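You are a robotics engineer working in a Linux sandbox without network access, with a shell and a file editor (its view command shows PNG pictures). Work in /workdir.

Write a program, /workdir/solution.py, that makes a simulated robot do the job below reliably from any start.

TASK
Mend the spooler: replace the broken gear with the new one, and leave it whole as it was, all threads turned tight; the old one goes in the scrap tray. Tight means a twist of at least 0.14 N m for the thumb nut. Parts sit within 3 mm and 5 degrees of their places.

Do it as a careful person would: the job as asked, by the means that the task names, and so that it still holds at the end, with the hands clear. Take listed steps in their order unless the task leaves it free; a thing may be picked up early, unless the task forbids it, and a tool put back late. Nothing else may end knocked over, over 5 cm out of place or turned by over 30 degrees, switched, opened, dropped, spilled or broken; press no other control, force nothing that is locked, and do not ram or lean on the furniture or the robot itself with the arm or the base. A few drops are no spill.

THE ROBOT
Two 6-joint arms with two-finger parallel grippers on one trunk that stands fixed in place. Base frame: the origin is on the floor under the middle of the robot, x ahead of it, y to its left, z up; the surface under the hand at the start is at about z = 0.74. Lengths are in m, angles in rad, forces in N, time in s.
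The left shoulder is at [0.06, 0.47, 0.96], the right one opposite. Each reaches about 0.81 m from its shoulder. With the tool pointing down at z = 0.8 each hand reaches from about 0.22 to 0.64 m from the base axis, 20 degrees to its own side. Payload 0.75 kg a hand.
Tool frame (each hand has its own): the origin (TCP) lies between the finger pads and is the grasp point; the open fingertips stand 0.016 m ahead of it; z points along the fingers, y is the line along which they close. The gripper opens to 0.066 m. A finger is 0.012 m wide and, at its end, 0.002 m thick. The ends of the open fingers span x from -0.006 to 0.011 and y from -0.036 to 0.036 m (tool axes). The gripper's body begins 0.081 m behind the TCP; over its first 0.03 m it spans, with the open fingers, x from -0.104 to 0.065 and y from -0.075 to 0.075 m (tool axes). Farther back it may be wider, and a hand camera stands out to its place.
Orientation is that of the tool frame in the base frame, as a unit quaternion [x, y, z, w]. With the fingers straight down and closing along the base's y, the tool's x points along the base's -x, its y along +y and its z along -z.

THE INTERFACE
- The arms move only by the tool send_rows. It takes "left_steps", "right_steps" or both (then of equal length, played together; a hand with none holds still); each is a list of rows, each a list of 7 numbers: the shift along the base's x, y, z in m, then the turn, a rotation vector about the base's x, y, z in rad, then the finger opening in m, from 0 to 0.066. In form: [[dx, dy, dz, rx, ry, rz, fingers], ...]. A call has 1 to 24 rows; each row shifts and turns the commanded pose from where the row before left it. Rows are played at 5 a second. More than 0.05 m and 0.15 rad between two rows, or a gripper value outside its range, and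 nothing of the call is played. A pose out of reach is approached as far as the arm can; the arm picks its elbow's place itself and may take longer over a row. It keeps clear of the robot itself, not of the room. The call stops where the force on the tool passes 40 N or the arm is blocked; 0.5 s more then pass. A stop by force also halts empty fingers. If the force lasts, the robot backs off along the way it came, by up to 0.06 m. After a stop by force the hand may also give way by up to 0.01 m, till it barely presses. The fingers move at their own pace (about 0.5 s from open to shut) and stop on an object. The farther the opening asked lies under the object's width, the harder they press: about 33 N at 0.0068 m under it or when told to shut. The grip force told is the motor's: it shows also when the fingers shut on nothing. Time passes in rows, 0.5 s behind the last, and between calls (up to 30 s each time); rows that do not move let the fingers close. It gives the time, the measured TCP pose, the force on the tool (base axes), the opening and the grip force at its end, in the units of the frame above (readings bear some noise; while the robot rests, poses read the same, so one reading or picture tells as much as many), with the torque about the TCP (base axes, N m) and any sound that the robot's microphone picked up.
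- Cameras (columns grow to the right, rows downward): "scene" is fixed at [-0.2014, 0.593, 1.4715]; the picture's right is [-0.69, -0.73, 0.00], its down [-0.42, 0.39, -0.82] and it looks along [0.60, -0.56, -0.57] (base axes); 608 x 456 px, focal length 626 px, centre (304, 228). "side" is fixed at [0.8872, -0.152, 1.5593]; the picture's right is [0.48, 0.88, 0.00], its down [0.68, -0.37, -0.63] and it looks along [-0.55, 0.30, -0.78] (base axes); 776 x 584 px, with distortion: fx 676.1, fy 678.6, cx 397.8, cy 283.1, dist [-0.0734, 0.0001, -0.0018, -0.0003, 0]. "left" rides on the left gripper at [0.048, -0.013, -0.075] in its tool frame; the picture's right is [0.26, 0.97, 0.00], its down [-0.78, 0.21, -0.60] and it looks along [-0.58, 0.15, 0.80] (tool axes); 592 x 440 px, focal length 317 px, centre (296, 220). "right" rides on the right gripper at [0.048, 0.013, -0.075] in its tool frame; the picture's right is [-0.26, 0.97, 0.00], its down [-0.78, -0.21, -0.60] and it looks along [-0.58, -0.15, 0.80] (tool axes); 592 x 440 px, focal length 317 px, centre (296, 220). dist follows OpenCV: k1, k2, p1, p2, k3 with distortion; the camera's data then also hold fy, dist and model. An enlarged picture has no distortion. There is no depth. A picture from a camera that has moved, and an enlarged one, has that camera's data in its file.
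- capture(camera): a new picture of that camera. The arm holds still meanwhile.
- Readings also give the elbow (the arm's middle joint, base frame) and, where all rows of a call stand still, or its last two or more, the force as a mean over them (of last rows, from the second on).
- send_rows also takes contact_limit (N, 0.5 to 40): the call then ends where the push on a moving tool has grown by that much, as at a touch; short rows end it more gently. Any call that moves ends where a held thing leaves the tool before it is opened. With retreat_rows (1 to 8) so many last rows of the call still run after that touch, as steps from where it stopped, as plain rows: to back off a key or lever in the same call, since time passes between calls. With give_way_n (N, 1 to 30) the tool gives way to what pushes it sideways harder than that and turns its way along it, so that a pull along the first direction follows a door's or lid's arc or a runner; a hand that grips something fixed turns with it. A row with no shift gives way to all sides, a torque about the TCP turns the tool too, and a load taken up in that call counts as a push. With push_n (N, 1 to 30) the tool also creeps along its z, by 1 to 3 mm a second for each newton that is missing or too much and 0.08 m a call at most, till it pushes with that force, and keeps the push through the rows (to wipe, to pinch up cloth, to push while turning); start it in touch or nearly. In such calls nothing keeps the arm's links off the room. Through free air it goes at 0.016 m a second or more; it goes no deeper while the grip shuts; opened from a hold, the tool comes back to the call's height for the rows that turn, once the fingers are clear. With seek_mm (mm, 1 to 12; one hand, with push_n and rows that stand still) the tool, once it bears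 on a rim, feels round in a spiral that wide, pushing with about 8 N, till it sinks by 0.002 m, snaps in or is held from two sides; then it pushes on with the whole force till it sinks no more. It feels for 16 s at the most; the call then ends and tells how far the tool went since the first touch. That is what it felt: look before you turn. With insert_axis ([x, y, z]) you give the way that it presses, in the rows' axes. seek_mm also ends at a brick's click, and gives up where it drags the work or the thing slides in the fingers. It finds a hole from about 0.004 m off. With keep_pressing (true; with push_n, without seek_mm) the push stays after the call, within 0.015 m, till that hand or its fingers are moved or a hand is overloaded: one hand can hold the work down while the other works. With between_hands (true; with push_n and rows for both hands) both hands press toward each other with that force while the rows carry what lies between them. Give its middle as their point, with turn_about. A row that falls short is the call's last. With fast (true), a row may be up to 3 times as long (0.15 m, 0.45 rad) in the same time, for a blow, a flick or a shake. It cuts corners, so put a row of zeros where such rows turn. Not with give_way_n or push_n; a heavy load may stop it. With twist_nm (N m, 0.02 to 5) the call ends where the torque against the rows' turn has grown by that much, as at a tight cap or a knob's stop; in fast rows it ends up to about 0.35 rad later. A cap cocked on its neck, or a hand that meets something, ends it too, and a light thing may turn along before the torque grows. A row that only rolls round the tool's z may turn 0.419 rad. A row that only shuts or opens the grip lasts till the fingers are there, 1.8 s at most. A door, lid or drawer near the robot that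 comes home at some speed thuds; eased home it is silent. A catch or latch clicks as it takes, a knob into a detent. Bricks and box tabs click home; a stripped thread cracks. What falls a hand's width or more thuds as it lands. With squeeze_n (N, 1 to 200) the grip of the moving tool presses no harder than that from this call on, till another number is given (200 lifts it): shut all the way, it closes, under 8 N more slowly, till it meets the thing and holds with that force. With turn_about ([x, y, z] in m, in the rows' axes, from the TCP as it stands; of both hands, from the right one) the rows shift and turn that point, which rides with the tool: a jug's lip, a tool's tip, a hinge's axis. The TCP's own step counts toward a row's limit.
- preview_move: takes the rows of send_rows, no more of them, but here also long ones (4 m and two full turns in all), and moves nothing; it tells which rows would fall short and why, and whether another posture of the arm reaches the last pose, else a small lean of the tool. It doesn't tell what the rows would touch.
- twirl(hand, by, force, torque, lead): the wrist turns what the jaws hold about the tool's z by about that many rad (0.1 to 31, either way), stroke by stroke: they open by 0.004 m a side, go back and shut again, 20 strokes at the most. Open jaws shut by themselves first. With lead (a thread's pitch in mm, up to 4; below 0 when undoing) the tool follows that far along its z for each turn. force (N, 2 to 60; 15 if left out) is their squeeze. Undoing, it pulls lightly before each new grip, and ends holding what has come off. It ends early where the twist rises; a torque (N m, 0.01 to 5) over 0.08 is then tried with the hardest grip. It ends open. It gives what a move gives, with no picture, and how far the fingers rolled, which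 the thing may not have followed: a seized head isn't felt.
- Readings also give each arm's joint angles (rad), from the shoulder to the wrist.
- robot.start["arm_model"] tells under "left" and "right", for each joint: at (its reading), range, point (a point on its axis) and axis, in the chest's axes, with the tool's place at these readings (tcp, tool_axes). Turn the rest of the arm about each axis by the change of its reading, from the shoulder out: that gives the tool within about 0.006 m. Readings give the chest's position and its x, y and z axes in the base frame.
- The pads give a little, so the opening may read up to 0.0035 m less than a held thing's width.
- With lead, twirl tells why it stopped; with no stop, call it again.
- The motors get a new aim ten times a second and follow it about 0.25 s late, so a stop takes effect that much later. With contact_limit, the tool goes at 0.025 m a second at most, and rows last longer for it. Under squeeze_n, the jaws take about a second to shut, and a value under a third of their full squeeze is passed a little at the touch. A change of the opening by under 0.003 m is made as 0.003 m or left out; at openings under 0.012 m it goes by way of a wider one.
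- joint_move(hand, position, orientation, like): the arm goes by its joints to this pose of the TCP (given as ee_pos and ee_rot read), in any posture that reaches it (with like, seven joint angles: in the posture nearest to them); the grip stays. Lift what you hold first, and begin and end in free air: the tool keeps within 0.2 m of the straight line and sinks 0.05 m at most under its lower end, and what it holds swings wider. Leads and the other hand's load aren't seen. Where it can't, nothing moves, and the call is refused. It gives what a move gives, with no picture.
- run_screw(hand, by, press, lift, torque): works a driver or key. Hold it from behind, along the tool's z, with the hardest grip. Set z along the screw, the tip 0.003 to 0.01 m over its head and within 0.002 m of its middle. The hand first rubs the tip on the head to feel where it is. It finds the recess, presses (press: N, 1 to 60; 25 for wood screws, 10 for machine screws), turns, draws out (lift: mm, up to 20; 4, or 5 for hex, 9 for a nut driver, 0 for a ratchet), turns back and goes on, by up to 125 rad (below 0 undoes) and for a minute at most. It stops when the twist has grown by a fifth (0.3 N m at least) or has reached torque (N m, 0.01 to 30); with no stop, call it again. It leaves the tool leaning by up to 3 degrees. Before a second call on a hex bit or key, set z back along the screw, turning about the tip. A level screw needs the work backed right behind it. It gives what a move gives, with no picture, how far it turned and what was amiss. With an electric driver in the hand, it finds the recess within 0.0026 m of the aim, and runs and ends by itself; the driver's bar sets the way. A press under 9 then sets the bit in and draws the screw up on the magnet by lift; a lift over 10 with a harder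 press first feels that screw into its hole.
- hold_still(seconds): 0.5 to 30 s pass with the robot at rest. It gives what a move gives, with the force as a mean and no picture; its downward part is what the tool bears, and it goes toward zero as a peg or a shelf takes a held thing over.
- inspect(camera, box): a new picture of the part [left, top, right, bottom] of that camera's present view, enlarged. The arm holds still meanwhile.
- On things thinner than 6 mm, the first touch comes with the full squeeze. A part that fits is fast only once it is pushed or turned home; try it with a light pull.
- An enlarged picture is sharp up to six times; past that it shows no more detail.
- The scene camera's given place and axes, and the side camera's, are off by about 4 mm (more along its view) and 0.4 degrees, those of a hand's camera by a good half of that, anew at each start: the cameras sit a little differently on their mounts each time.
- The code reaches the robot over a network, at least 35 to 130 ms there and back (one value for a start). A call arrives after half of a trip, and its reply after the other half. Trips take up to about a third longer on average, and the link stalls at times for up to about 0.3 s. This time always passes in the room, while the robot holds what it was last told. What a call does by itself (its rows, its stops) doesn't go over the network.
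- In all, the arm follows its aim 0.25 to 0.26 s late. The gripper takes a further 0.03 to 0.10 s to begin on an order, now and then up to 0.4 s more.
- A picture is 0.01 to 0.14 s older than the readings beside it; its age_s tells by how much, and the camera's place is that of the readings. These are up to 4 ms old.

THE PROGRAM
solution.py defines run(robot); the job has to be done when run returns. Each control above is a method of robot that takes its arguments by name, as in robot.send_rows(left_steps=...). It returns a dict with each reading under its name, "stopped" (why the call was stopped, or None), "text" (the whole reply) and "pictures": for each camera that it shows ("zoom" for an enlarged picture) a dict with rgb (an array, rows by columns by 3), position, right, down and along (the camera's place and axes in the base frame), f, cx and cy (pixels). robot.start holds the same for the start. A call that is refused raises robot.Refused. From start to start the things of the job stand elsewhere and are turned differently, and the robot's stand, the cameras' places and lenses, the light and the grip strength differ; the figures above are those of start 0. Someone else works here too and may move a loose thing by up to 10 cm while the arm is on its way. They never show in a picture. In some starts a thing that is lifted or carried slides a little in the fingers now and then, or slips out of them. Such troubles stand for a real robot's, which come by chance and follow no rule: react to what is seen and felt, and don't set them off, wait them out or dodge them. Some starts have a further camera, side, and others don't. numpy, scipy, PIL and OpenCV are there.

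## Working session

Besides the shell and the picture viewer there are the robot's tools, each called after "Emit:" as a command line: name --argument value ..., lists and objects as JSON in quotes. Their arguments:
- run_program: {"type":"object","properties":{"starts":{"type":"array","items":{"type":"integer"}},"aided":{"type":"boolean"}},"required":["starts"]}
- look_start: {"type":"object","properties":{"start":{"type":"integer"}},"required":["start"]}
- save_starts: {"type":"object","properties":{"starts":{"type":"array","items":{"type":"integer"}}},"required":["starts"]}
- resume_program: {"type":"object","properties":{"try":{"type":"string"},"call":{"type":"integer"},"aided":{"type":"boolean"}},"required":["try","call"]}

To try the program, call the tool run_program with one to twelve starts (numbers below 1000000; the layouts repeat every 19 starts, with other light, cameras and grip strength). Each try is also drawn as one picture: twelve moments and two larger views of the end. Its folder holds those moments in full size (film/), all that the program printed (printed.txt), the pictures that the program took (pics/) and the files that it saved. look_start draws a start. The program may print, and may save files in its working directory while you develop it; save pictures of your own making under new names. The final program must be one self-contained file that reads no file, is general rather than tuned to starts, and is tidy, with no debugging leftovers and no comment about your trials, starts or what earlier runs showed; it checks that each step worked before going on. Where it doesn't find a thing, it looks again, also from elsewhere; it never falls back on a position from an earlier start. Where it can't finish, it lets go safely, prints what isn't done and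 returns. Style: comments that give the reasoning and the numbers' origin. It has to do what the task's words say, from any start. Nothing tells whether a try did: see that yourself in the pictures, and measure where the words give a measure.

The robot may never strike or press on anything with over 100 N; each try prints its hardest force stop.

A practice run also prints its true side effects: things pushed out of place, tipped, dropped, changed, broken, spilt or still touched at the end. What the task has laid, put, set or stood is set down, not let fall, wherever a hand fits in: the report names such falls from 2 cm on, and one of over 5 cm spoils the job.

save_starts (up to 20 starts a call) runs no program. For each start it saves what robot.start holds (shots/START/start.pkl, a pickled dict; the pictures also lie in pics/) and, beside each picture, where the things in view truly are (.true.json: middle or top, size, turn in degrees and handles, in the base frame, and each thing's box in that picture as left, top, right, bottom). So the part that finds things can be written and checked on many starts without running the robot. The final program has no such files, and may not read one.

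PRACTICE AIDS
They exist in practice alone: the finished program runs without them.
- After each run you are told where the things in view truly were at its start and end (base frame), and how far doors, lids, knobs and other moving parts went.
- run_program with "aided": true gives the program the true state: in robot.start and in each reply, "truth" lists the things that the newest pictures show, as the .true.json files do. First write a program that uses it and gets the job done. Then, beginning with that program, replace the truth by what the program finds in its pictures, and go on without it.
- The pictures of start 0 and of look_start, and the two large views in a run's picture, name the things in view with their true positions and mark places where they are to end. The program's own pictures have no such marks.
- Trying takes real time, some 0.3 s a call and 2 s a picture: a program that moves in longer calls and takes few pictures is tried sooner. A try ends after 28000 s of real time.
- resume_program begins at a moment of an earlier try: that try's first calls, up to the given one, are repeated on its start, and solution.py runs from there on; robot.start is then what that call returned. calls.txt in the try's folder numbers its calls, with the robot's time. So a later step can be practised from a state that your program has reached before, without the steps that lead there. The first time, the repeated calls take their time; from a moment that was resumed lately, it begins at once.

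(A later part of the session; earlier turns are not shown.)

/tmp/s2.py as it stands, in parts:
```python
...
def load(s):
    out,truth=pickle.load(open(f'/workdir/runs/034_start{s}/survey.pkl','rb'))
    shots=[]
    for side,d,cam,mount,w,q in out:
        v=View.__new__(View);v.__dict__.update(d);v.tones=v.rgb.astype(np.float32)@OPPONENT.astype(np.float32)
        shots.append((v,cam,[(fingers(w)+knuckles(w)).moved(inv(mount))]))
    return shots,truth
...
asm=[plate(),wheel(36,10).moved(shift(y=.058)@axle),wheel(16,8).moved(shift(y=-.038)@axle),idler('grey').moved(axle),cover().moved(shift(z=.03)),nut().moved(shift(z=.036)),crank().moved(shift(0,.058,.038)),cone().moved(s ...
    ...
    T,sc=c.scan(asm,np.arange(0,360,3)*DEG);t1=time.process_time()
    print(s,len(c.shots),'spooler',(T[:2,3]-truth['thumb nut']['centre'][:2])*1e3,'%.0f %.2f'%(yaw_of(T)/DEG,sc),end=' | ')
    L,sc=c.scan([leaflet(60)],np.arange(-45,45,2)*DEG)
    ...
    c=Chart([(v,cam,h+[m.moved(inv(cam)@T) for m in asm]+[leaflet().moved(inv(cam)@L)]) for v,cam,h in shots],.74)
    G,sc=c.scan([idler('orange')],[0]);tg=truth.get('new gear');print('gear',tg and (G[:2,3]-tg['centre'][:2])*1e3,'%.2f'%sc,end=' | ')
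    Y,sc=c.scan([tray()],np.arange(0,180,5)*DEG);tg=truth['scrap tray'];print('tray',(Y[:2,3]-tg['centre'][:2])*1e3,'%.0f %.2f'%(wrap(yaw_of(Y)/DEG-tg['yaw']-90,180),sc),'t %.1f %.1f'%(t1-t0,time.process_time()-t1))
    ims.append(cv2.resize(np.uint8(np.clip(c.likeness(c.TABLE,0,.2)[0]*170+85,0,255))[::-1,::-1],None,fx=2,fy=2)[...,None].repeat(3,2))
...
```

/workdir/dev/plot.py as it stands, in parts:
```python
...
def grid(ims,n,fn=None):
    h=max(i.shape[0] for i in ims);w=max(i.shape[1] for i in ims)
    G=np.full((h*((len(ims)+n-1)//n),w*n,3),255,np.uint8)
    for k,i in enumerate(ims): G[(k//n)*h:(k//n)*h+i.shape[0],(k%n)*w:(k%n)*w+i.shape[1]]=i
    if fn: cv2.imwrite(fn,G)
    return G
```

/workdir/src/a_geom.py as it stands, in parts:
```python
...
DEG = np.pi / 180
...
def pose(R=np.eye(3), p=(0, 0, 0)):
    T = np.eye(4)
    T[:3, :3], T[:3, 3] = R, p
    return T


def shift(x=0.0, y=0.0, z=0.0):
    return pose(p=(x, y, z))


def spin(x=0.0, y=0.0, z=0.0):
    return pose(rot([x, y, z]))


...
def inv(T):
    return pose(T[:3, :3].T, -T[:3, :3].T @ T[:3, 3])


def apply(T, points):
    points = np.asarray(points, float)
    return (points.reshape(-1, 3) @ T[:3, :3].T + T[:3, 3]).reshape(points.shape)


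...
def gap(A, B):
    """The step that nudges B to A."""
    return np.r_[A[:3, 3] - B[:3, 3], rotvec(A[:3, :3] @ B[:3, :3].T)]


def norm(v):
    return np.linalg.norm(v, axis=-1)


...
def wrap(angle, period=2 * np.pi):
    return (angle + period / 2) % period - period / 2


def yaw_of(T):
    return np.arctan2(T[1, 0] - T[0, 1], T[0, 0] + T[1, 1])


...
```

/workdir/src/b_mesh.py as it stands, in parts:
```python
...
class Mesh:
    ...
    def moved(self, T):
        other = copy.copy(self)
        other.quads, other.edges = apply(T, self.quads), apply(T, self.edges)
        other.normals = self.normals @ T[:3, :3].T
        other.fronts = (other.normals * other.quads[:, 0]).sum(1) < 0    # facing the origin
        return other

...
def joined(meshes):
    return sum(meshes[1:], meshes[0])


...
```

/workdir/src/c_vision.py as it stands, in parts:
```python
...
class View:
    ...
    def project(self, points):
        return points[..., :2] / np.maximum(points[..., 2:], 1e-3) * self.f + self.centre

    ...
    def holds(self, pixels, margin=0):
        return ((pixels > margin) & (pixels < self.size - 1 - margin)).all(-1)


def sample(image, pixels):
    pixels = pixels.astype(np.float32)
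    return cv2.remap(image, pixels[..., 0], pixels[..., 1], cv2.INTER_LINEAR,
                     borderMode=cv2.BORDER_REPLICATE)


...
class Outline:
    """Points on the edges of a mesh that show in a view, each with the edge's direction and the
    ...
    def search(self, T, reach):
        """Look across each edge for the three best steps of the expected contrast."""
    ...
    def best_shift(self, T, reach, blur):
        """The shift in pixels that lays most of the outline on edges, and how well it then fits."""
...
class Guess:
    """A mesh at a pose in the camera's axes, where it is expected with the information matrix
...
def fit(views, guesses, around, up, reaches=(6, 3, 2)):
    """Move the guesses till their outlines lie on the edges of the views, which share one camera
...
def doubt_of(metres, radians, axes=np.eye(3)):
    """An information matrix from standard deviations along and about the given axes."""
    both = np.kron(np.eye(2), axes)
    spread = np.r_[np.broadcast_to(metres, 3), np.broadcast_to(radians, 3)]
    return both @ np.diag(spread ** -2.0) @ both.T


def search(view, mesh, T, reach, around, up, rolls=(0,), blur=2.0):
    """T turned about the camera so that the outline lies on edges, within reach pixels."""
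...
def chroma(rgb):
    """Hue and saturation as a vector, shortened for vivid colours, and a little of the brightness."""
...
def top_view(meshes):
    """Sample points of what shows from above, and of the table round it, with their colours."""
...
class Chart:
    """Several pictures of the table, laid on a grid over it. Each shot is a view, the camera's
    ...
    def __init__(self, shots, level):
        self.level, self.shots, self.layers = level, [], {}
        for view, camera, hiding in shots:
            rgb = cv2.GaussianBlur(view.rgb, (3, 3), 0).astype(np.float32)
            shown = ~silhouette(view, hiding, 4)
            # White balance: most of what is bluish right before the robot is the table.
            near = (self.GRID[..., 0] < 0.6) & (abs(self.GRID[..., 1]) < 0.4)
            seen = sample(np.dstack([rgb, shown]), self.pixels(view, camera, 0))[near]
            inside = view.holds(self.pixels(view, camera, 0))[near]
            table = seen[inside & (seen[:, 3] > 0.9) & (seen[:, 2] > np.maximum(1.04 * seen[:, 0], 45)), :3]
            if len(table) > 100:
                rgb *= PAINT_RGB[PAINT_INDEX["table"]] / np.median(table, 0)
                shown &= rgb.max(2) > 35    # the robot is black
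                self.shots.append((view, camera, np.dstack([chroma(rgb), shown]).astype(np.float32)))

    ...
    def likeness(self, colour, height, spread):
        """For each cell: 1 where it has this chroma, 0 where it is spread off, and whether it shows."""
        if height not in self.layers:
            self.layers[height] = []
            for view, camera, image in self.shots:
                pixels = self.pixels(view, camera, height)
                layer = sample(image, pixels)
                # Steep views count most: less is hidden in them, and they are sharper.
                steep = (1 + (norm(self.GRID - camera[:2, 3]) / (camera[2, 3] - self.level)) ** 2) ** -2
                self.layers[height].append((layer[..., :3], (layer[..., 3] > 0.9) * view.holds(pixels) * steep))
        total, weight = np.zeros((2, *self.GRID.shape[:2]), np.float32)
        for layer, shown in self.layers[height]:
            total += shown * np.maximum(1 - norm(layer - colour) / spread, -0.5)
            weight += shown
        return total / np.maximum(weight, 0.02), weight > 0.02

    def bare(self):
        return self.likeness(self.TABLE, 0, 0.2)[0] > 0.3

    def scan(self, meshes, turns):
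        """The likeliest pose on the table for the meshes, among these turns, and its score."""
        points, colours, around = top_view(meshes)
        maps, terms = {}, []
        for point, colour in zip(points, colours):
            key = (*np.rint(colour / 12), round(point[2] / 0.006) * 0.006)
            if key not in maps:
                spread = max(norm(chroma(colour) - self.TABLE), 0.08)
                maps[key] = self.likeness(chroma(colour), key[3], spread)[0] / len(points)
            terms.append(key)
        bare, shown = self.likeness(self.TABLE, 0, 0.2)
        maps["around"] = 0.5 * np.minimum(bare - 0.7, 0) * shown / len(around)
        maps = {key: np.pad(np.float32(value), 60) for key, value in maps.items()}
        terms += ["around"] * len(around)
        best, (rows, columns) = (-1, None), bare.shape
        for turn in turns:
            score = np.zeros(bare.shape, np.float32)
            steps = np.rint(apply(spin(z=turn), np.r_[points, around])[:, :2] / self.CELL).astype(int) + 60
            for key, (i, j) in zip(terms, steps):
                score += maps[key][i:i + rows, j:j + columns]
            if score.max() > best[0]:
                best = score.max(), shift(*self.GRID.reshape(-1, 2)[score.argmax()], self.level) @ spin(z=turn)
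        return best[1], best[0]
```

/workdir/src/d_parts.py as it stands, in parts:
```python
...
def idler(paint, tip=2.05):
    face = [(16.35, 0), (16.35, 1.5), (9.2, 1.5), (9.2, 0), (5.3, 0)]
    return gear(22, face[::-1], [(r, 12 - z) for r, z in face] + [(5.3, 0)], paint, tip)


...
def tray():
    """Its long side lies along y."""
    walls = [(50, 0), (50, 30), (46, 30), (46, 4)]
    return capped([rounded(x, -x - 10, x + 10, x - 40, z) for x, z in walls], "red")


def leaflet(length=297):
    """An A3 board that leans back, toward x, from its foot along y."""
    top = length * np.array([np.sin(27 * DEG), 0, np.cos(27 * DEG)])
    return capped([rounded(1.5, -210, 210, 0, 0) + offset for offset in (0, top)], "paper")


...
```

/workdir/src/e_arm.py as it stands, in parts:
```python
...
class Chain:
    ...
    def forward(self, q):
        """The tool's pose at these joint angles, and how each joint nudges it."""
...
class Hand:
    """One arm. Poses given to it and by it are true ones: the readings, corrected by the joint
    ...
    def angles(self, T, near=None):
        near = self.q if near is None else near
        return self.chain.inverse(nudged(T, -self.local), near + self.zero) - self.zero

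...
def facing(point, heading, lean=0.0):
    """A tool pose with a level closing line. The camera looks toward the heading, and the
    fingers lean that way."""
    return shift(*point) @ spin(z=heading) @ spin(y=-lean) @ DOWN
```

View /tmp/v.png

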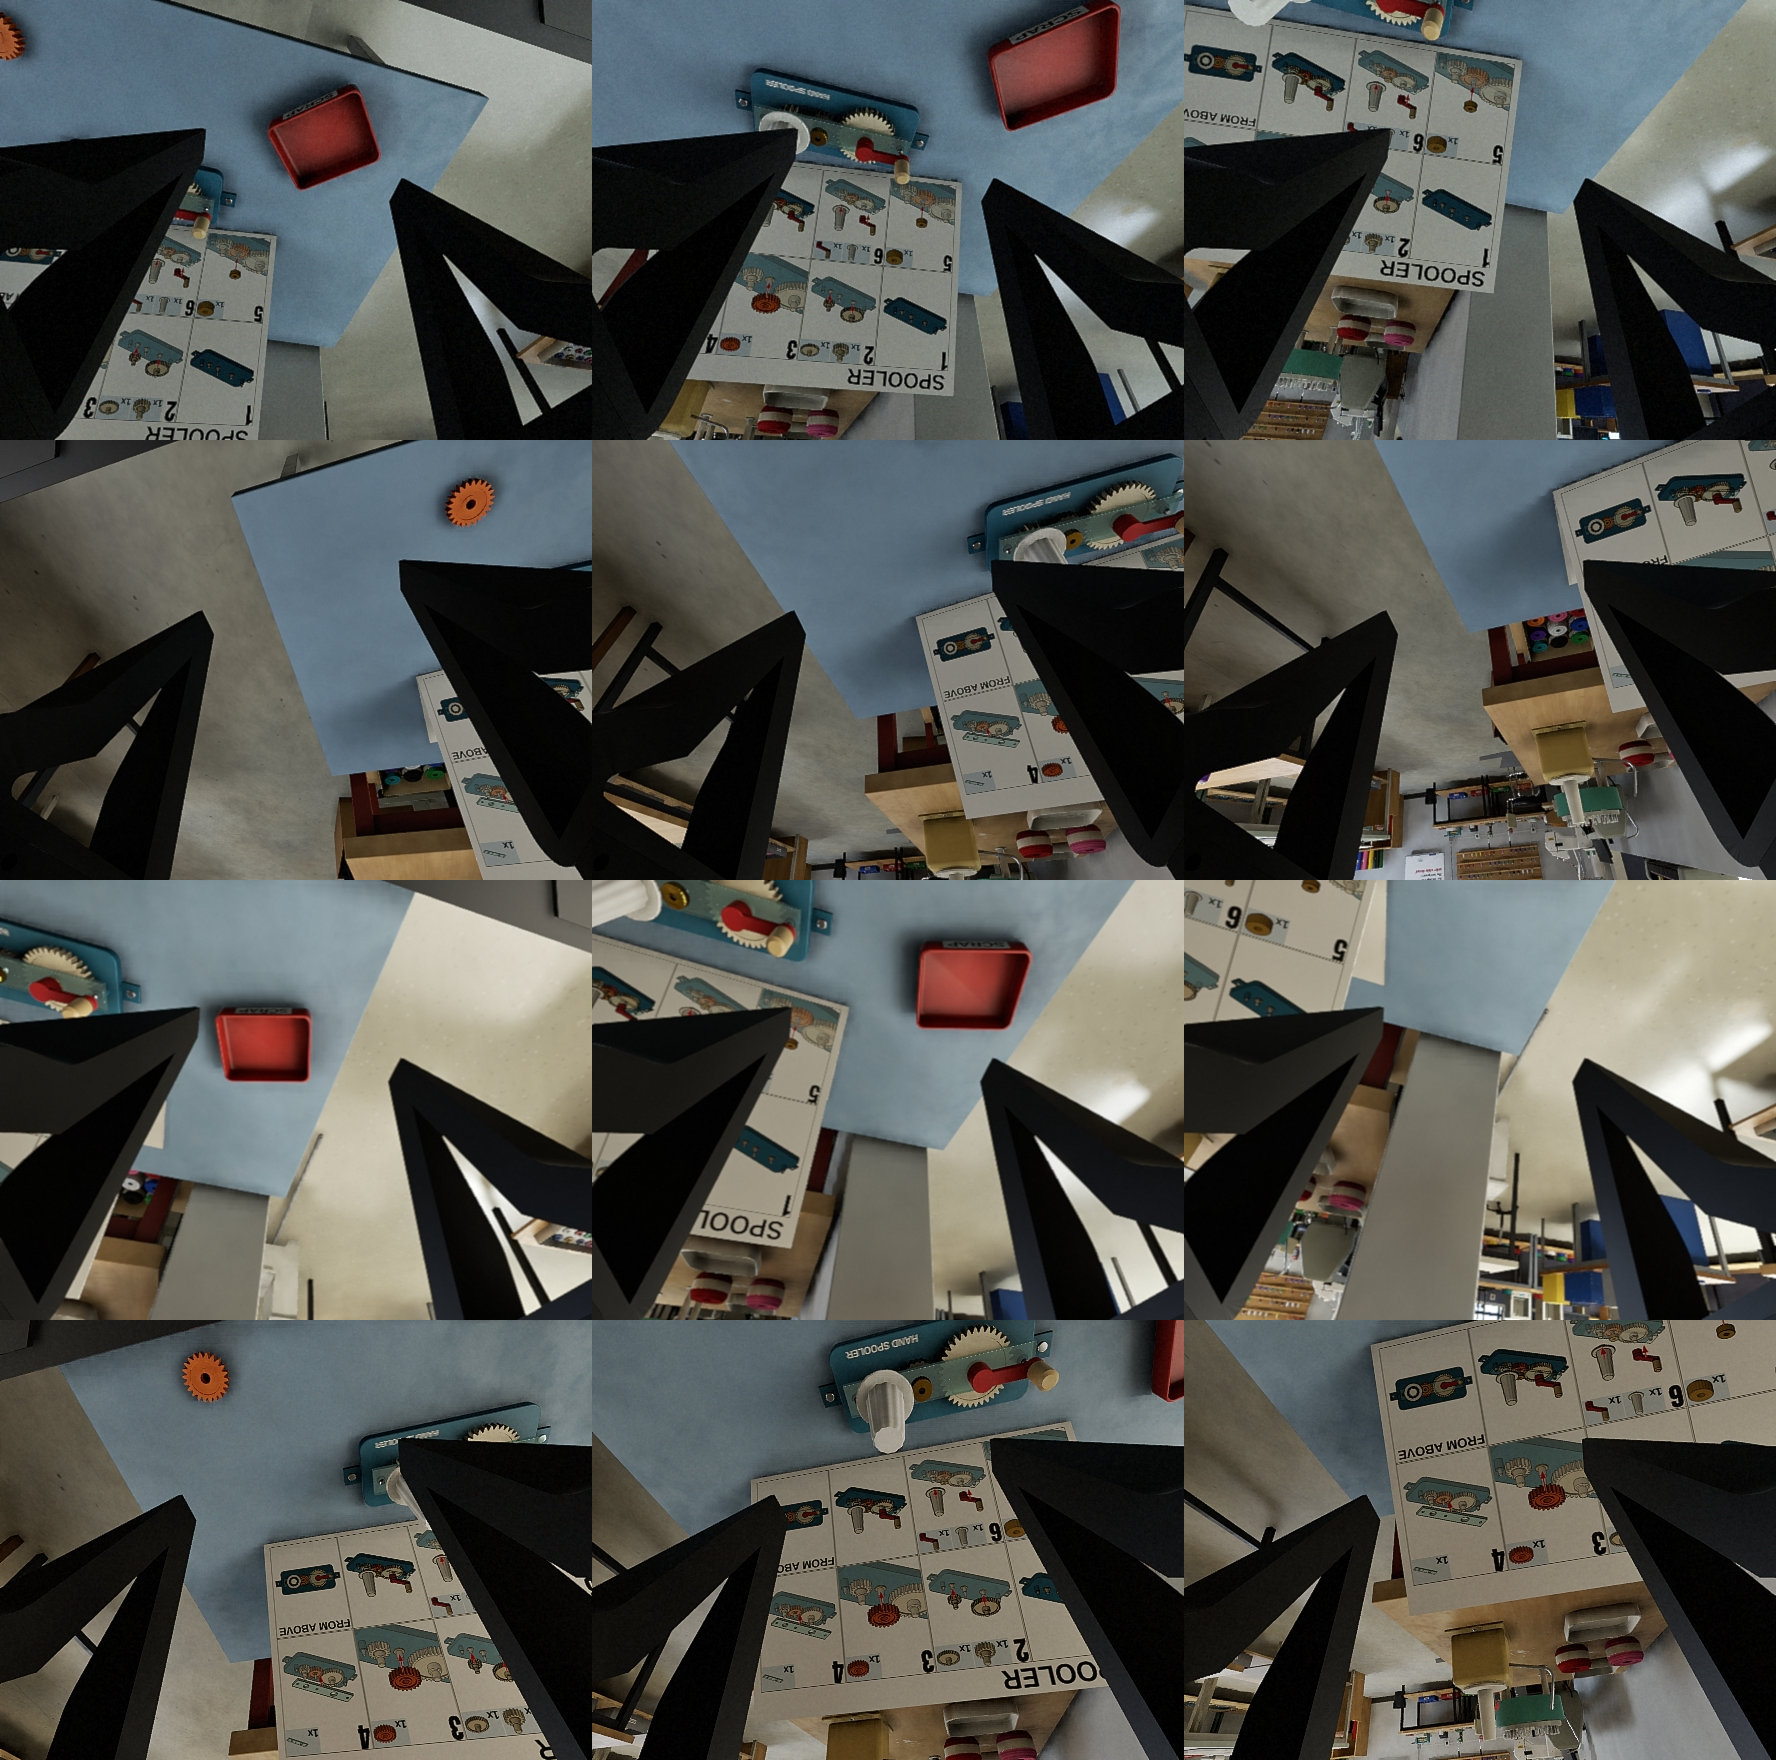

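```bash
cd /workdir && python3 - <<'E'
import re
s=open('src/c_vision.py').read()
old=s[s.index('    def scan(self, meshes, turns):'):]
new='''    def scan(self, pattern, turns):
        """The likeliest pose on the table for a top view, among these turns, and its score."""
        points, colours, around = pattern
        maps, terms, edge = {}, [], 60
        for point, colour in zip(points, colours):
            key = (*np.rint(colour / 12), round(point[2] / 0.006) * 0.006)
            if key not in maps:
                spread = max(norm(chroma(colour) - self.TABLE), 0.08)
                maps[key] = np.pad(self.likeness(chroma(colour), key[3], spread), edge) / len(points)
            terms.append(key)
        bare = np.pad(self.likeness(self.TABLE, 0, 0.2), edge)
        maps["around"] = 0.5 * np.minimum(bare - 0.6, 0) / len(around)
        terms += ["around"] * len(around)
        best, (rows, columns) = (-1, None), self.GRID.shape[:2]
        for turn in turns:
            score = np.zeros((rows, columns), np.float32)
            steps = np.rint(apply(spin(z=turn), np.r_[points, around])[:, :2] / self.CELL).astype(int) + edge
            for key, (i, j) in zip(terms, steps):
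                score += maps[key][i:i + rows, j:j + columns]
            if score.max() > best[0]:
                best = score.max(), shift(*self.GRID.reshape(-1, 2)[score.argmax()], self.level) @ spin(z=turn)
        return best[1], best[0]
'''
s=s.replace(old,new)
s=s.replace('''"""For each cell: 1 where it has this chroma, 0 where it is spread off, and whether it shows."""''','''"""For each cell: 1 where it has this chroma, 0 where it is spread off or does not show."""''')
s=s.replace("return total / np.maximum(weight, 0.02), weight > 0.02","return total / np.maximum(weight, 0.02)")
s=s.replace("self.likeness(self.TABLE, 0, 0.2)[0] > 0.3","self.likeness(self.TABLE, 0, 0.2) > 0.3")
open('src/c_vision.py','w').write(s)
E
ls shots/3 shots/3/pics | head -20
cat > dev/truths.py <<'E'
import json,glob
def layout(s):
    out={}
    for k in (s%19,s%19+19,s):
        for f in glob.glob(f'/workdir/shots/{k}/**/*.true.json',recursive=True):
            j=json.load(open(f));j=j if isinstance(j,list) else j.get('things',j)
            for t in j: out[t['name']]=t
    return out
E
dev/py -c "
from truths import *
for s in range(19): print(s,len(layout(s)),layout(s).get('leaflet',{}).get('yaw'),end='; ')"
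```

```text
shots/3:
pics
start.pkl

shots/3/pics:
000_left.json
000_left.png
000_left.true.json
000_right.json
000_right.png
000_right.true.json
000_scene.json
000_scene.png
000_scene.true.json
000_side.json
000_side.png
000_side.true.json
0 10 -81.0; 1 10 -84.0; 2 10 -86.0; 3 9 None; 4 10 -89.0; 5 10 -91.0; 6 10 -89.0; 7 10 -90.0; 8 10 -92.0; 9 10 -85.0; 10 10 -90.0; 11 10 -96.0; 12 10 -92.0; 13 9 None; 14 10 -91.0; 15 10 -93.0; 16 10 -87.0; 17 10 -102.0; 18 9 None; 
```

```bash
cd /workdir && cat > /tmp/s3.py <<'E'
import sys;sys.path.insert(0,'/tmp')
from s2 import *
from truths import layout
ims=[]
P=top_view(asm);p,cc,ar=top_view([leaflet(60)]);PL=(p,cc,ar[(ar[:,0]<0)]);print(len(PL[2]))
for s in (1,3,4,5,8,9,12,13,15,16,17,18):
    shots,truth=load(s);truth=layout(s)|truth;print(s,end=' ')
    for sh in (shots[:1],shots[:2],shots[3:5]):
        T,sc=Chart(sh,.74).scan(P,np.arange(0,360,3)*DEG)
        print(np.round((T[:2,3]-truth['thumb nut']['centre'][:2])*1e3),'%.0f %.2f'%(yaw_of(T)/DEG,sc),end=' | ')
    T=shift(*truth['thumb nut']['centre'][:2],.74)
    c=Chart([(v,cam,h+[m.moved(inv(cam)@T) for m in asm]) for v,cam,h in shots],.74)
    L,sc=c.scan(PL,np.arange(-45,45,2)*DEG)
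    tl=truth.get('leaflet',dict(centre=[0,0],yaw=-90));print('leaf',np.round((apply(L,[.0965,0,0])[:2]-tl['centre'][:2])*1e3),'%.0f %.2f'%(yaw_of(L)/DEG-tl['yaw']-90,sc),end=' | ')
    c=Chart([(v,cam,h+[m.moved(inv(cam)@T) for m in asm]+[leaflet().moved(inv(cam)@L)]) for v,cam,h in shots],.74)
    G,sc=c.scan(top_view([idler('orange')]),[0]);tg=truth.get('new gear');print('gear',tg and np.round((G[:2,3]-tg['centre'][:2])*1e3),'%.2f'%sc,end=' | ')
    Y,sc=c.scan(top_view([tray()]),np.arange(0,180,5)*DEG);tg=truth['scrap tray'];print('tray',np.round((Y[:2,3]-tg['centre'][:2])*1e3),'%.0f %.2f'%(wrap(yaw_of(Y)/DEG-tg['yaw'],180),sc))
    ims.append(np.uint8(np.clip(c.likeness(c.TABLE,0,.2)*170+85,0,255))[::-1,::-1][...,None].repeat(3,2))
grid(ims,4,'/tmp/v.png')
E
dev/py /tmp/s3.py
```

```text
31
1 [206. 312.] 90 0.07 | [-10.   0.] 3 0.22 | [-18.   4.] 0 0.15 | leaf [ 0. 63.] -7 0.56 | gear [-18.   8.] 0.77 | tray [-18.  15.] 1 0.63
3 [ 36. 286.] -48 0.07 | [-16. 130.] 177 0.12 | [-8. 10.] 0 0.14 | leaf [719.  71.] 9 0.61 | gear [-9. 13.] 0.83 | tray [-6. 19.] -90 0.67
4 [216. 312.] 66 0.05 | [-12.  -8.] 0 0.19 | [16.  0.] 3 0.22 | leaf [-4. 13.] 4 0.54 | gear [21. -7.] 0.84 | tray [-2.  7.] -1 0.65
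5 [-12. 114.] 126 0.02 | [ 24. 134.] 162 0.17 | [-24.   2.] 3 0.11 | leaf [ 180. -490.] -4 0.51 | gear [-7. 28.] 0.52 | tray [17. 20.] 81 0.64
8 [ -2. 104.] 162 0.14 | [-14.  -4.] 3 0.29 | [ -2. -44.] -42 0.11 | leaf [-21.  64.] 3 0.47 | gear [ -5. 189.] 0.39 | tray [-12. -10.] -89 0.62
9 [156. 310.] 75 0.05 | [152. 294.] 84 0.03 | [-16. -10.] -9 0.12 | leaf [-419.  345.] 10 0.54 | gear [-32.   4.] 0.69 | tray [ 21. -18.] -1 0.54
12 [-6. 18.] 6 0.08 | [  6. 126.] 165 0.15 | [ 10. -10.] -3 0.26 | leaf [ -2. -38.] 1 0.58 | gear [ 0. -9.] 0.89 | tray [11. 10.] 89 0.62
13 [ 78. 128.] -90 0.07 | [  6. -24.] -3 0.15 | [  2. -16.] -3 0.11 | leaf [736. -10.] -1 0.64 | gear [  0. -19.] 0.74 | tray [18.  4.] -10 0.55
15 [ 2. 98.] -174 0.10 | [  2. -10.] 3 0.17 | [ 222. -242.] -162 0.03 | leaf [ 1. -9.] -4 0.62 | gear [ 12. -19.] 0.78 | tray [  7. -21.] 87 0.61
16 [ 14. 126.] 159 0.08 | [-2. 10.] 0 0.23 | [18.  2.] -3 0.20 | leaf [1. 8.] 2 0.65 | gear [-1.  6.] 0.80 | tray [16. 15.] -71 0.57
17 [ 18. 118.] 162 0.19 | [2. 6.] 3 0.25 | [  10. -182.] 165 0.06 | leaf [ 7. 14.] 3 0.62 | gear [-37. 366.] 0.42 | tray [-8.  0.] 88 0.64
18 [-38.  64.] -87 0.03 | [-6. -4.] 0 0.22 | [ -6. -20.] 0 0.19 | leaf [-3. -9.] 0 0.63 | gear [ -8. -14.] 0.75 | tray [15. 10.] 5 0.63
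```

```bash
cd /workdir && cat > /tmp/s4.py <<'E'
import sys;sys.path.insert(0,'/tmp')
from s2 import *
from truths import layout
solid=joined([m for m in asm if m.opaque]);glass=asm[4]
P=top_view(asm);acc={}
for s in (1,3,4,5,8,9,12,13,15,16,17,18):
    shots,truth=load(s);truth=layout(s)|truth
    B=shift(*truth['thumb nut']['centre'][:2],.74)
    for k in (1,4):
        v,cam,h=shots[k];T=inv(cam)@B
        S,sc=search(v,solid,T,40,h+[glass.moved(T)],T[:3,2],rolls=np.array([-4,0,4])*DEG)
        g=Guess(solid,T,doubt_of(.03,3*DEG),start=S);fit([v],[g],h+[glass.moved(S)],T[:3,2],(8,5,3,2))
        print(s,k,'%.2f %.2f/%d'%(sc,g.support,g.count),gap(cam@g.T,B)*U)
        if g.support<.4: continue
        c=Chart([(v,B@inv(g.T),h)],.74);img=c.shots[0][2]
        px=v.project(apply(g.T,P[0]));val=sample(img,px[None])[0];ok=(val[:,3]>.9)&v.holds(px)
        for col,p,x in zip(P[1][ok],P[0][ok],val[ok]): acc.setdefault((*np.rint(col).astype(int).tolist(),),[]).append(x[:3])
for k,x in sorted(acc.items(),key=lambda a:-len(a[1]))[:12]: print(k,len(x),'model',chroma(k),'seen',np.median(x,0),'sd',np.std(x,0))
print(Chart.TABLE)
E
dev/py /tmp/s4.py
```

```text
1 1 0.60 0.53/296 [-8.88 -0.7  -4.75 -1.03  1.3   0.39]
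1 4 0.50 0.49/259 [-16.9    5.06  -4.97   0.92   2.04   0.55]
3 1 0.59 0.45/177 [ -9.34  17.36 -12.81   0.11   2.51   1.31]
3 4 0.52 0.47/205 [-5.98 13.3  -2.21  2.19  0.6  -0.95]
4 1 0.47 0.50/270 [-13.82 -10.32   1.44  -1.85   2.07   0.  ]
4 4 0.58 0.60/344 [16.   -2.09  3.94 -0.72 -2.12 -0.67]
5 1 0.50 0.47/274 [ 6.6  20.18 -7.73  2.89 -0.47 -1.5 ]
5 4 0.38 0.51/269 [-27.4    5.67  -4.33   1.69   3.98   1.07]
8 1 0.49 0.52/249 [-16.02  -6.58  -1.99  -2.08   3.11   2.12]
8 4 0.57 0.58/216 [-6.77  4.01  2.29  2.    3.15 -4.3 ]
9 1 0.46 0.45/106 [ -4.64 -28.6   13.22  -2.48  -0.21   2.01]
9 4 0.59 0.55/270 [-13.04  -3.8   -9.24   2.54   2.29  -4.68]
12 1 0.58 0.47/220 [-3.16 10.82 -6.    0.6   1.39 -0.51]
12 4 0.48 0.59/324 [ 5.82 -8.26 -0.26 -0.69 -0.27 -2.89]
13 1 0.53 0.47/247 [  4.86 -23.7    6.28  -1.33  -1.7   -3.64]
13 4 0.48 0.47/249 [ 5.92 -5.5  -3.63 -1.62 -1.4   1.39]
15 1 0.58 0.51/296 [  4.85 -13.18   1.37  -1.64  -0.79  -0.16]
15 4 0.49 0.55/219 [ 20.85 -13.36  -2.02  -1.49  -1.94  -1.16]
16 1 0.62 0.49/230 [-0.93  7.02 -5.72  1.02  0.41 -0.41]
16 4 0.59 0.50/242 [13.19  0.21  3.56  0.91 -0.38 -3.84]
17 1 0.57 0.55/306 [ 1.08  3.82 -1.73 -0.14 -0.03  2.54]
17 4 0.40 0.50/183 [  6.01 -19.09 -13.08  -3.4   -1.29   1.75]
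18 1 0.61 0.54/300 [-4.43 -6.34 -4.28 -0.53  0.5  -1.03]
18 4 0.55 0.52/258 [  0.65 -14.93  -9.89  -1.17   0.88  -0.55]
(35, 80, 102) 1626 model [-0.47  0.09  0.54] seen [-0.32  0.05  0.55] sd [0.32 0.1  0.05]
(200, 185, 160) 366 model [0.2  0.03 0.63] seen [0.22 0.   0.61] sd [0.18 0.15 0.04]
(200, 195, 195) 261 model [ 0.04 -0.02  0.64] seen [ 0.02 -0.04  0.63] sd [0.08 0.02 0.02]
(128, 137, 124) 254 model [0.04 0.11 0.6 ] seen [0.07 0.09 0.57] sd [0.28 0.19 0.04]
(54, 90, 98) 135 model [-0.34  0.13  0.55] seen [-0.19  0.07  0.55] sd [0.25 0.11 0.04]
(130, 127, 127) 71 model [ 0.03 -0.02  0.6 ] seen [ 0.04 -0.04  0.61] sd [0.09 0.01 0.03]
(150, 32, 36) 70 model [ 0.59 -0.36  0.54] seen [ 0.57 -0.34  0.52] sd [0.21 0.08 0.03]
(140, 95, 20) 44 model [0.6  0.09 0.56] seen [0.6  0.07 0.52] sd [0.05 0.02 0.05]
(66, 81, 80) 40 model [-0.17  0.11  0.55] seen [-0.16  0.09  0.56] sd [0.18 0.02 0.02]
(195, 155, 110) 16 model [0.36 0.01 0.62] seen [0.33 0.03 0.62] sd [0.02 0.01 0.  ]
(173, 138, 98) 16 model [0.36 0.01 0.6 ] seen [0.33 0.03 0.62] sd [0.02 0.01 0.01]
[-0.24 -0.02  0.6 ]
```

```bash
cd /workdir && python3 - <<'E'
s=open('src/c_vision.py').read()
old=s[s.index('        best, (rows, columns) = (-1, None)'):]
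new='''        found, (rows, columns) = [], self.GRID.shape[:2]
        for turn in turns:
            score = np.zeros((rows, columns), np.float32)
            steps = np.rint(apply(spin(z=turn), np.r_[points, around])[:, :2] / self.CELL).astype(int) + edge
            for key, (i, j) in zip(terms, steps):
                score += maps[key][i:i + rows, j:j + columns]
            found.append((score.max(), shift(*self.GRID.reshape(-1, 2)[score.argmax()], self.level) @ spin(z=turn)))
        return sorted(found, key=lambda f: -f[0])

    def sharpness(self, mesh, T, reach):
        """How well the mesh's outline at about this pose lies on edges: 0 by chance, 0.3 if it is there."""
        scores, weights = [0], [10]
        for view, camera, hiding, _ in self.shots:
            S = inv(camera) @ T
            if view.holds(view.project(apply(S, (mesh.low + mesh.high) / 2))):
                outline = Outline(view, mesh, S, hiding, camera[2, :3])
                scores.append(outline.best_shift(S, reach, 1.5)[1] - 0.2)
                weights.append(len(outline.points))
        return np.average(scores, weights=weights)

    def find(self, mesh, turns, reach):
        """Colours propose poses, and edges choose among the best of them. Gives a score and the pose."""
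        proposals = self.scan(top_view([mesh]), turns)[:12]
        return max(((score + self.sharpness(mesh, T, reach), T) for score, T in proposals), key=lambda f: f[0])
'''
s=s.replace(old,new)
s=s.replace('''"""The likeliest pose on the table for a top view, among these turns, and its score."""''','''"""For each turn of a top view: its score and pose at the likeliest place, the best first."""''')
s=s.replace("self.shots.append((view, camera, np.dstack","self.shots.append((view, camera, hiding, np.dstack")
s=s.replace("for view, camera, image in self.shots:","for view, camera, _, image in self.shots:")
open('src/c_vision.py','w').write(s)
E
cat > /tmp/s3.py <<'E'
import sys;sys.path.insert(0,'/tmp')
from s2 import *
from truths import layout
solid=joined([m for m in asm if m.opaque])
for s in (1,3,4,5,8,9,12,13,15,16,17,18):
    shots,truth=load(s);truth=layout(s)|truth;print(s,end=' ');t0=time.process_time()
    for sh in (shots[:1],shots[1:2],shots[:2],shots[3:5]):
        sc,T=Chart(sh,.74).find(solid,np.arange(0,360,6)*DEG,20)
        print(np.round((T[:2,3]-truth['thumb nut']['centre'][:2])*1e3),'%.0f %.2f'%(yaw_of(T)/DEG,sc),end=' | ')
    print('%.1f'%(time.process_time()-t0))
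E
dev/py /tmp/s3.py
```

```text
1 [  6. 156.] -60 -0.05 | [-10.   0.] 0 0.56 | [-10.   0.] 0 0.57 | [-18.   4.] 0 0.47 | 5.7
3 [ 40. 286.] -54 -0.05 | [-16.  26.] 0 0.35 | [-16.  26.] 0 0.35 | [-8. 10.] 0 0.37 | 5.8
4 [216. 312.] 66 -0.12 | [-12.  -8.] 0 0.45 | [-12.  -8.] 0 0.51 | [16.  0.] 0 0.59 | 5.7
5 [ 20. 126.] 162 -0.04 | [ 4. 22.] 0 0.34 | [ 4. 26.] 0 0.33 | [-28.  -2.] 0 0.38 | 6.0
8 [-14.  -4.] 6 0.32 | [-10.  -4.] 6 0.31 | [-14.  -4.] 6 0.50 | [  6. -20.] -24 0.09 | 5.8
9 [164. 246.] 150 -0.09 | [ 0. 78.] 174 -0.00 | [ 0. 78.] 174 0.01 | [-20. -10.] -6 0.43 | 5.8
12 [-6. 30.] 6 0.18 | [ 14. 142.] 168 0.07 | [-6. 18.] 0 0.45 | [ 10. -14.] 0 0.36 | 5.7
13 [ 78. 128.] -90 -0.06 | [  2. -28.] 0 0.37 | [  2. -28.] 0 0.41 | [  6. -20.] 0 0.30 | 5.6
15 [ 30. 102.] 156 0.11 | [  2. -10.] 0 0.50 | [  2. -10.] 0 0.55 | [ -78. -134.] 120 -0.06 | 5.9
16 [  2. 126.] 168 0.11 | [ 2. 10.] 0 0.44 | [-2. 10.] 0 0.59 | [22.  2.] -6 0.32 | 5.7
17 [ 2. 18.] 0 0.37 | [6. 2.] 0 0.38 | [2. 6.] 0 0.47 | [  14. -114.] 6 -0.06 | 6.5
18 [-18.  68.] -90 -0.05 | [-10.  -4.] 0 0.58 | [-6. -4.] 0 0.60 | [ -6. -20.] 0 0.48 | 5.3
```

```bash
cd /workdir && cat > /tmp/k.py <<'E'
from dv import *
class R: start=pickle.load(open('/workdir/shots/3/start.pkl','rb'))
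h=Hand(R,'right');print(h.shoulder,h.chain.points,h.chain.low,h.chain.high)
for q2 in (.197,.3,.36,.42,.47,.6,.8,1,1.5,2,2.4,2.7):
    q=h.q.copy();q[2]=q2;T=h.chain.forward(q)[0];print(q2,'%.4f'%norm(T[:3,3]-.2*T[:3,2]-h.shoulder),end='; ')
print(apply(inv(h.chain.tool),h.chain.points[3:])*1e3)
for p in ([.52,-.086,.795],[.25,-.42,.76],[.3,-.3,.76]):
    q=h.angles(facing(p,0));print(q,norm(np.array(p)+[0,0,.2]-h.shoulder))
print([k for k in R.start])
E
dev/py /tmp/k.py; sed -n 1,12p runs/033_start8/printed.txt | cut -c1-260
```

```text
[ 0.06 -0.47  0.96] [[ 0.06 -0.47  0.91]
 [ 0.06 -0.47  0.96]
 [ 0.12 -0.4   1.25]
 [ 0.25 -0.24  1.27]
 [ 0.31 -0.17  1.28]
 [ 0.31 -0.17  1.17]] [-3.05 -1.82  0.03 -3.05 -1.83 -3.05] [3.05 1.22 3.11 3.05 2.2  3.05]
0.197 0.6059; 0.3 0.6051; 0.36 0.6038; 0.42 0.6021; 0.47 0.6002; 0.6 0.5936; 0.8 0.5785; 1 0.5576; 1.5 0.4817; 2 0.3758; 2.4 0.2739; 2.7 0.1901; [[  63.8   -76.22 -189.94]
 [  -0.16    0.01 -199.72]
 [  -0.03   -0.    -95.01]]
[0.7  1.18 0.47 0.   1.49 0.69] 0.6001643274970614
[0.26 0.16 2.68 0.   0.3  0.26] 0.19644342697071848
[0.62 0.33 2.32 0.   0.49 0.61] 0.2940510499896234
['stopped', 'text', 'time_s', 'left_ee_pos', 'left_ee_rot', 'left_ft_force', 'left_wrist_torque', 'left_grip_width', 'left_grasp_force', 'left_joint angles', 'left_elbow', 'right_ee_pos', 'right_ee_rot', 'right_ft_force', 'right_wrist_torque', 'right_grip_width', 'right_grasp_force', 'right_joint angles', 'right_elbow', 'chest position', 'chest axes', 'pictures', 'arm_model']
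    truth [0.37, 0.145, 0.806] 1 -90.0 [0.779, 0.833]
[ 0.72 -0.71  0.73 -0.38 -0.05  0.29] [-2.7  2.4 13.6] 0.021 [] chest axes: [[1.0, 0.0, 0.0002], [0.0, 1.0, 0.0], [-0.0002, 0.0, 1.0]]
    truth [0.37, 0.145, 0.806] 1 -90.0 [0.778, 0.833]
[ 0.34 -0.71 -0.08 -0.53 -0.11  0.3 ] [-2.6  1.4 15.2] 0.021 ['heard'] heard: snap
    truth [0.37, 0.145, 0.805] 0 -90.0 [0.778, 0.832]
[ 0.34 -0.81 -0.17 -0.53 -0.11  0.29] [-4.4  3.5 16.6] 0.021 [] chest axes: [[1.0, 0.0, 0.0003], [0.0, 1.0, 0.0], [-0.0003, 0.0, 1.0]]
    truth [0.37, 0.145, 0.805] 0 -90.0 [0.778, 0.832]
[ 0.44 -0.93 -0.18 -0.58 -0.14  0.27] [-5.4  4.9 20.3] 0.021 [] chest axes: [[1.0, 0.0, 0.0004], [0.0, 1.0, 0.0], [-0.0004, 0.0, 1.0]]
    truth [0.37, 0.145, 0.805] 0 -90.0 [0.778, 0.832]
[ 0.52 -1.05 -0.27 -0.64 -0.17  0.24] [-6.6  7.2 22.7] 0.021 [] chest axes: [[1.0, 0.0, 0.0004], [0.0, 1.0, -0.0001], [-0.0004, 0.0001, 1.0]]
    truth [0.37, 0.145, 0.805] 0 -90.0 [0.778, 0.832]
[ 0.51 -1.39 -0.37 -0.73 -0.17  0.3 ] [-7.9  8.3 25.5] 0.021 [] chest axes: [[1.0, 0.0, 0.0005], [0.0, 1.0, -0.0001], [-0.0005, 0.0001, 1.0]]
```

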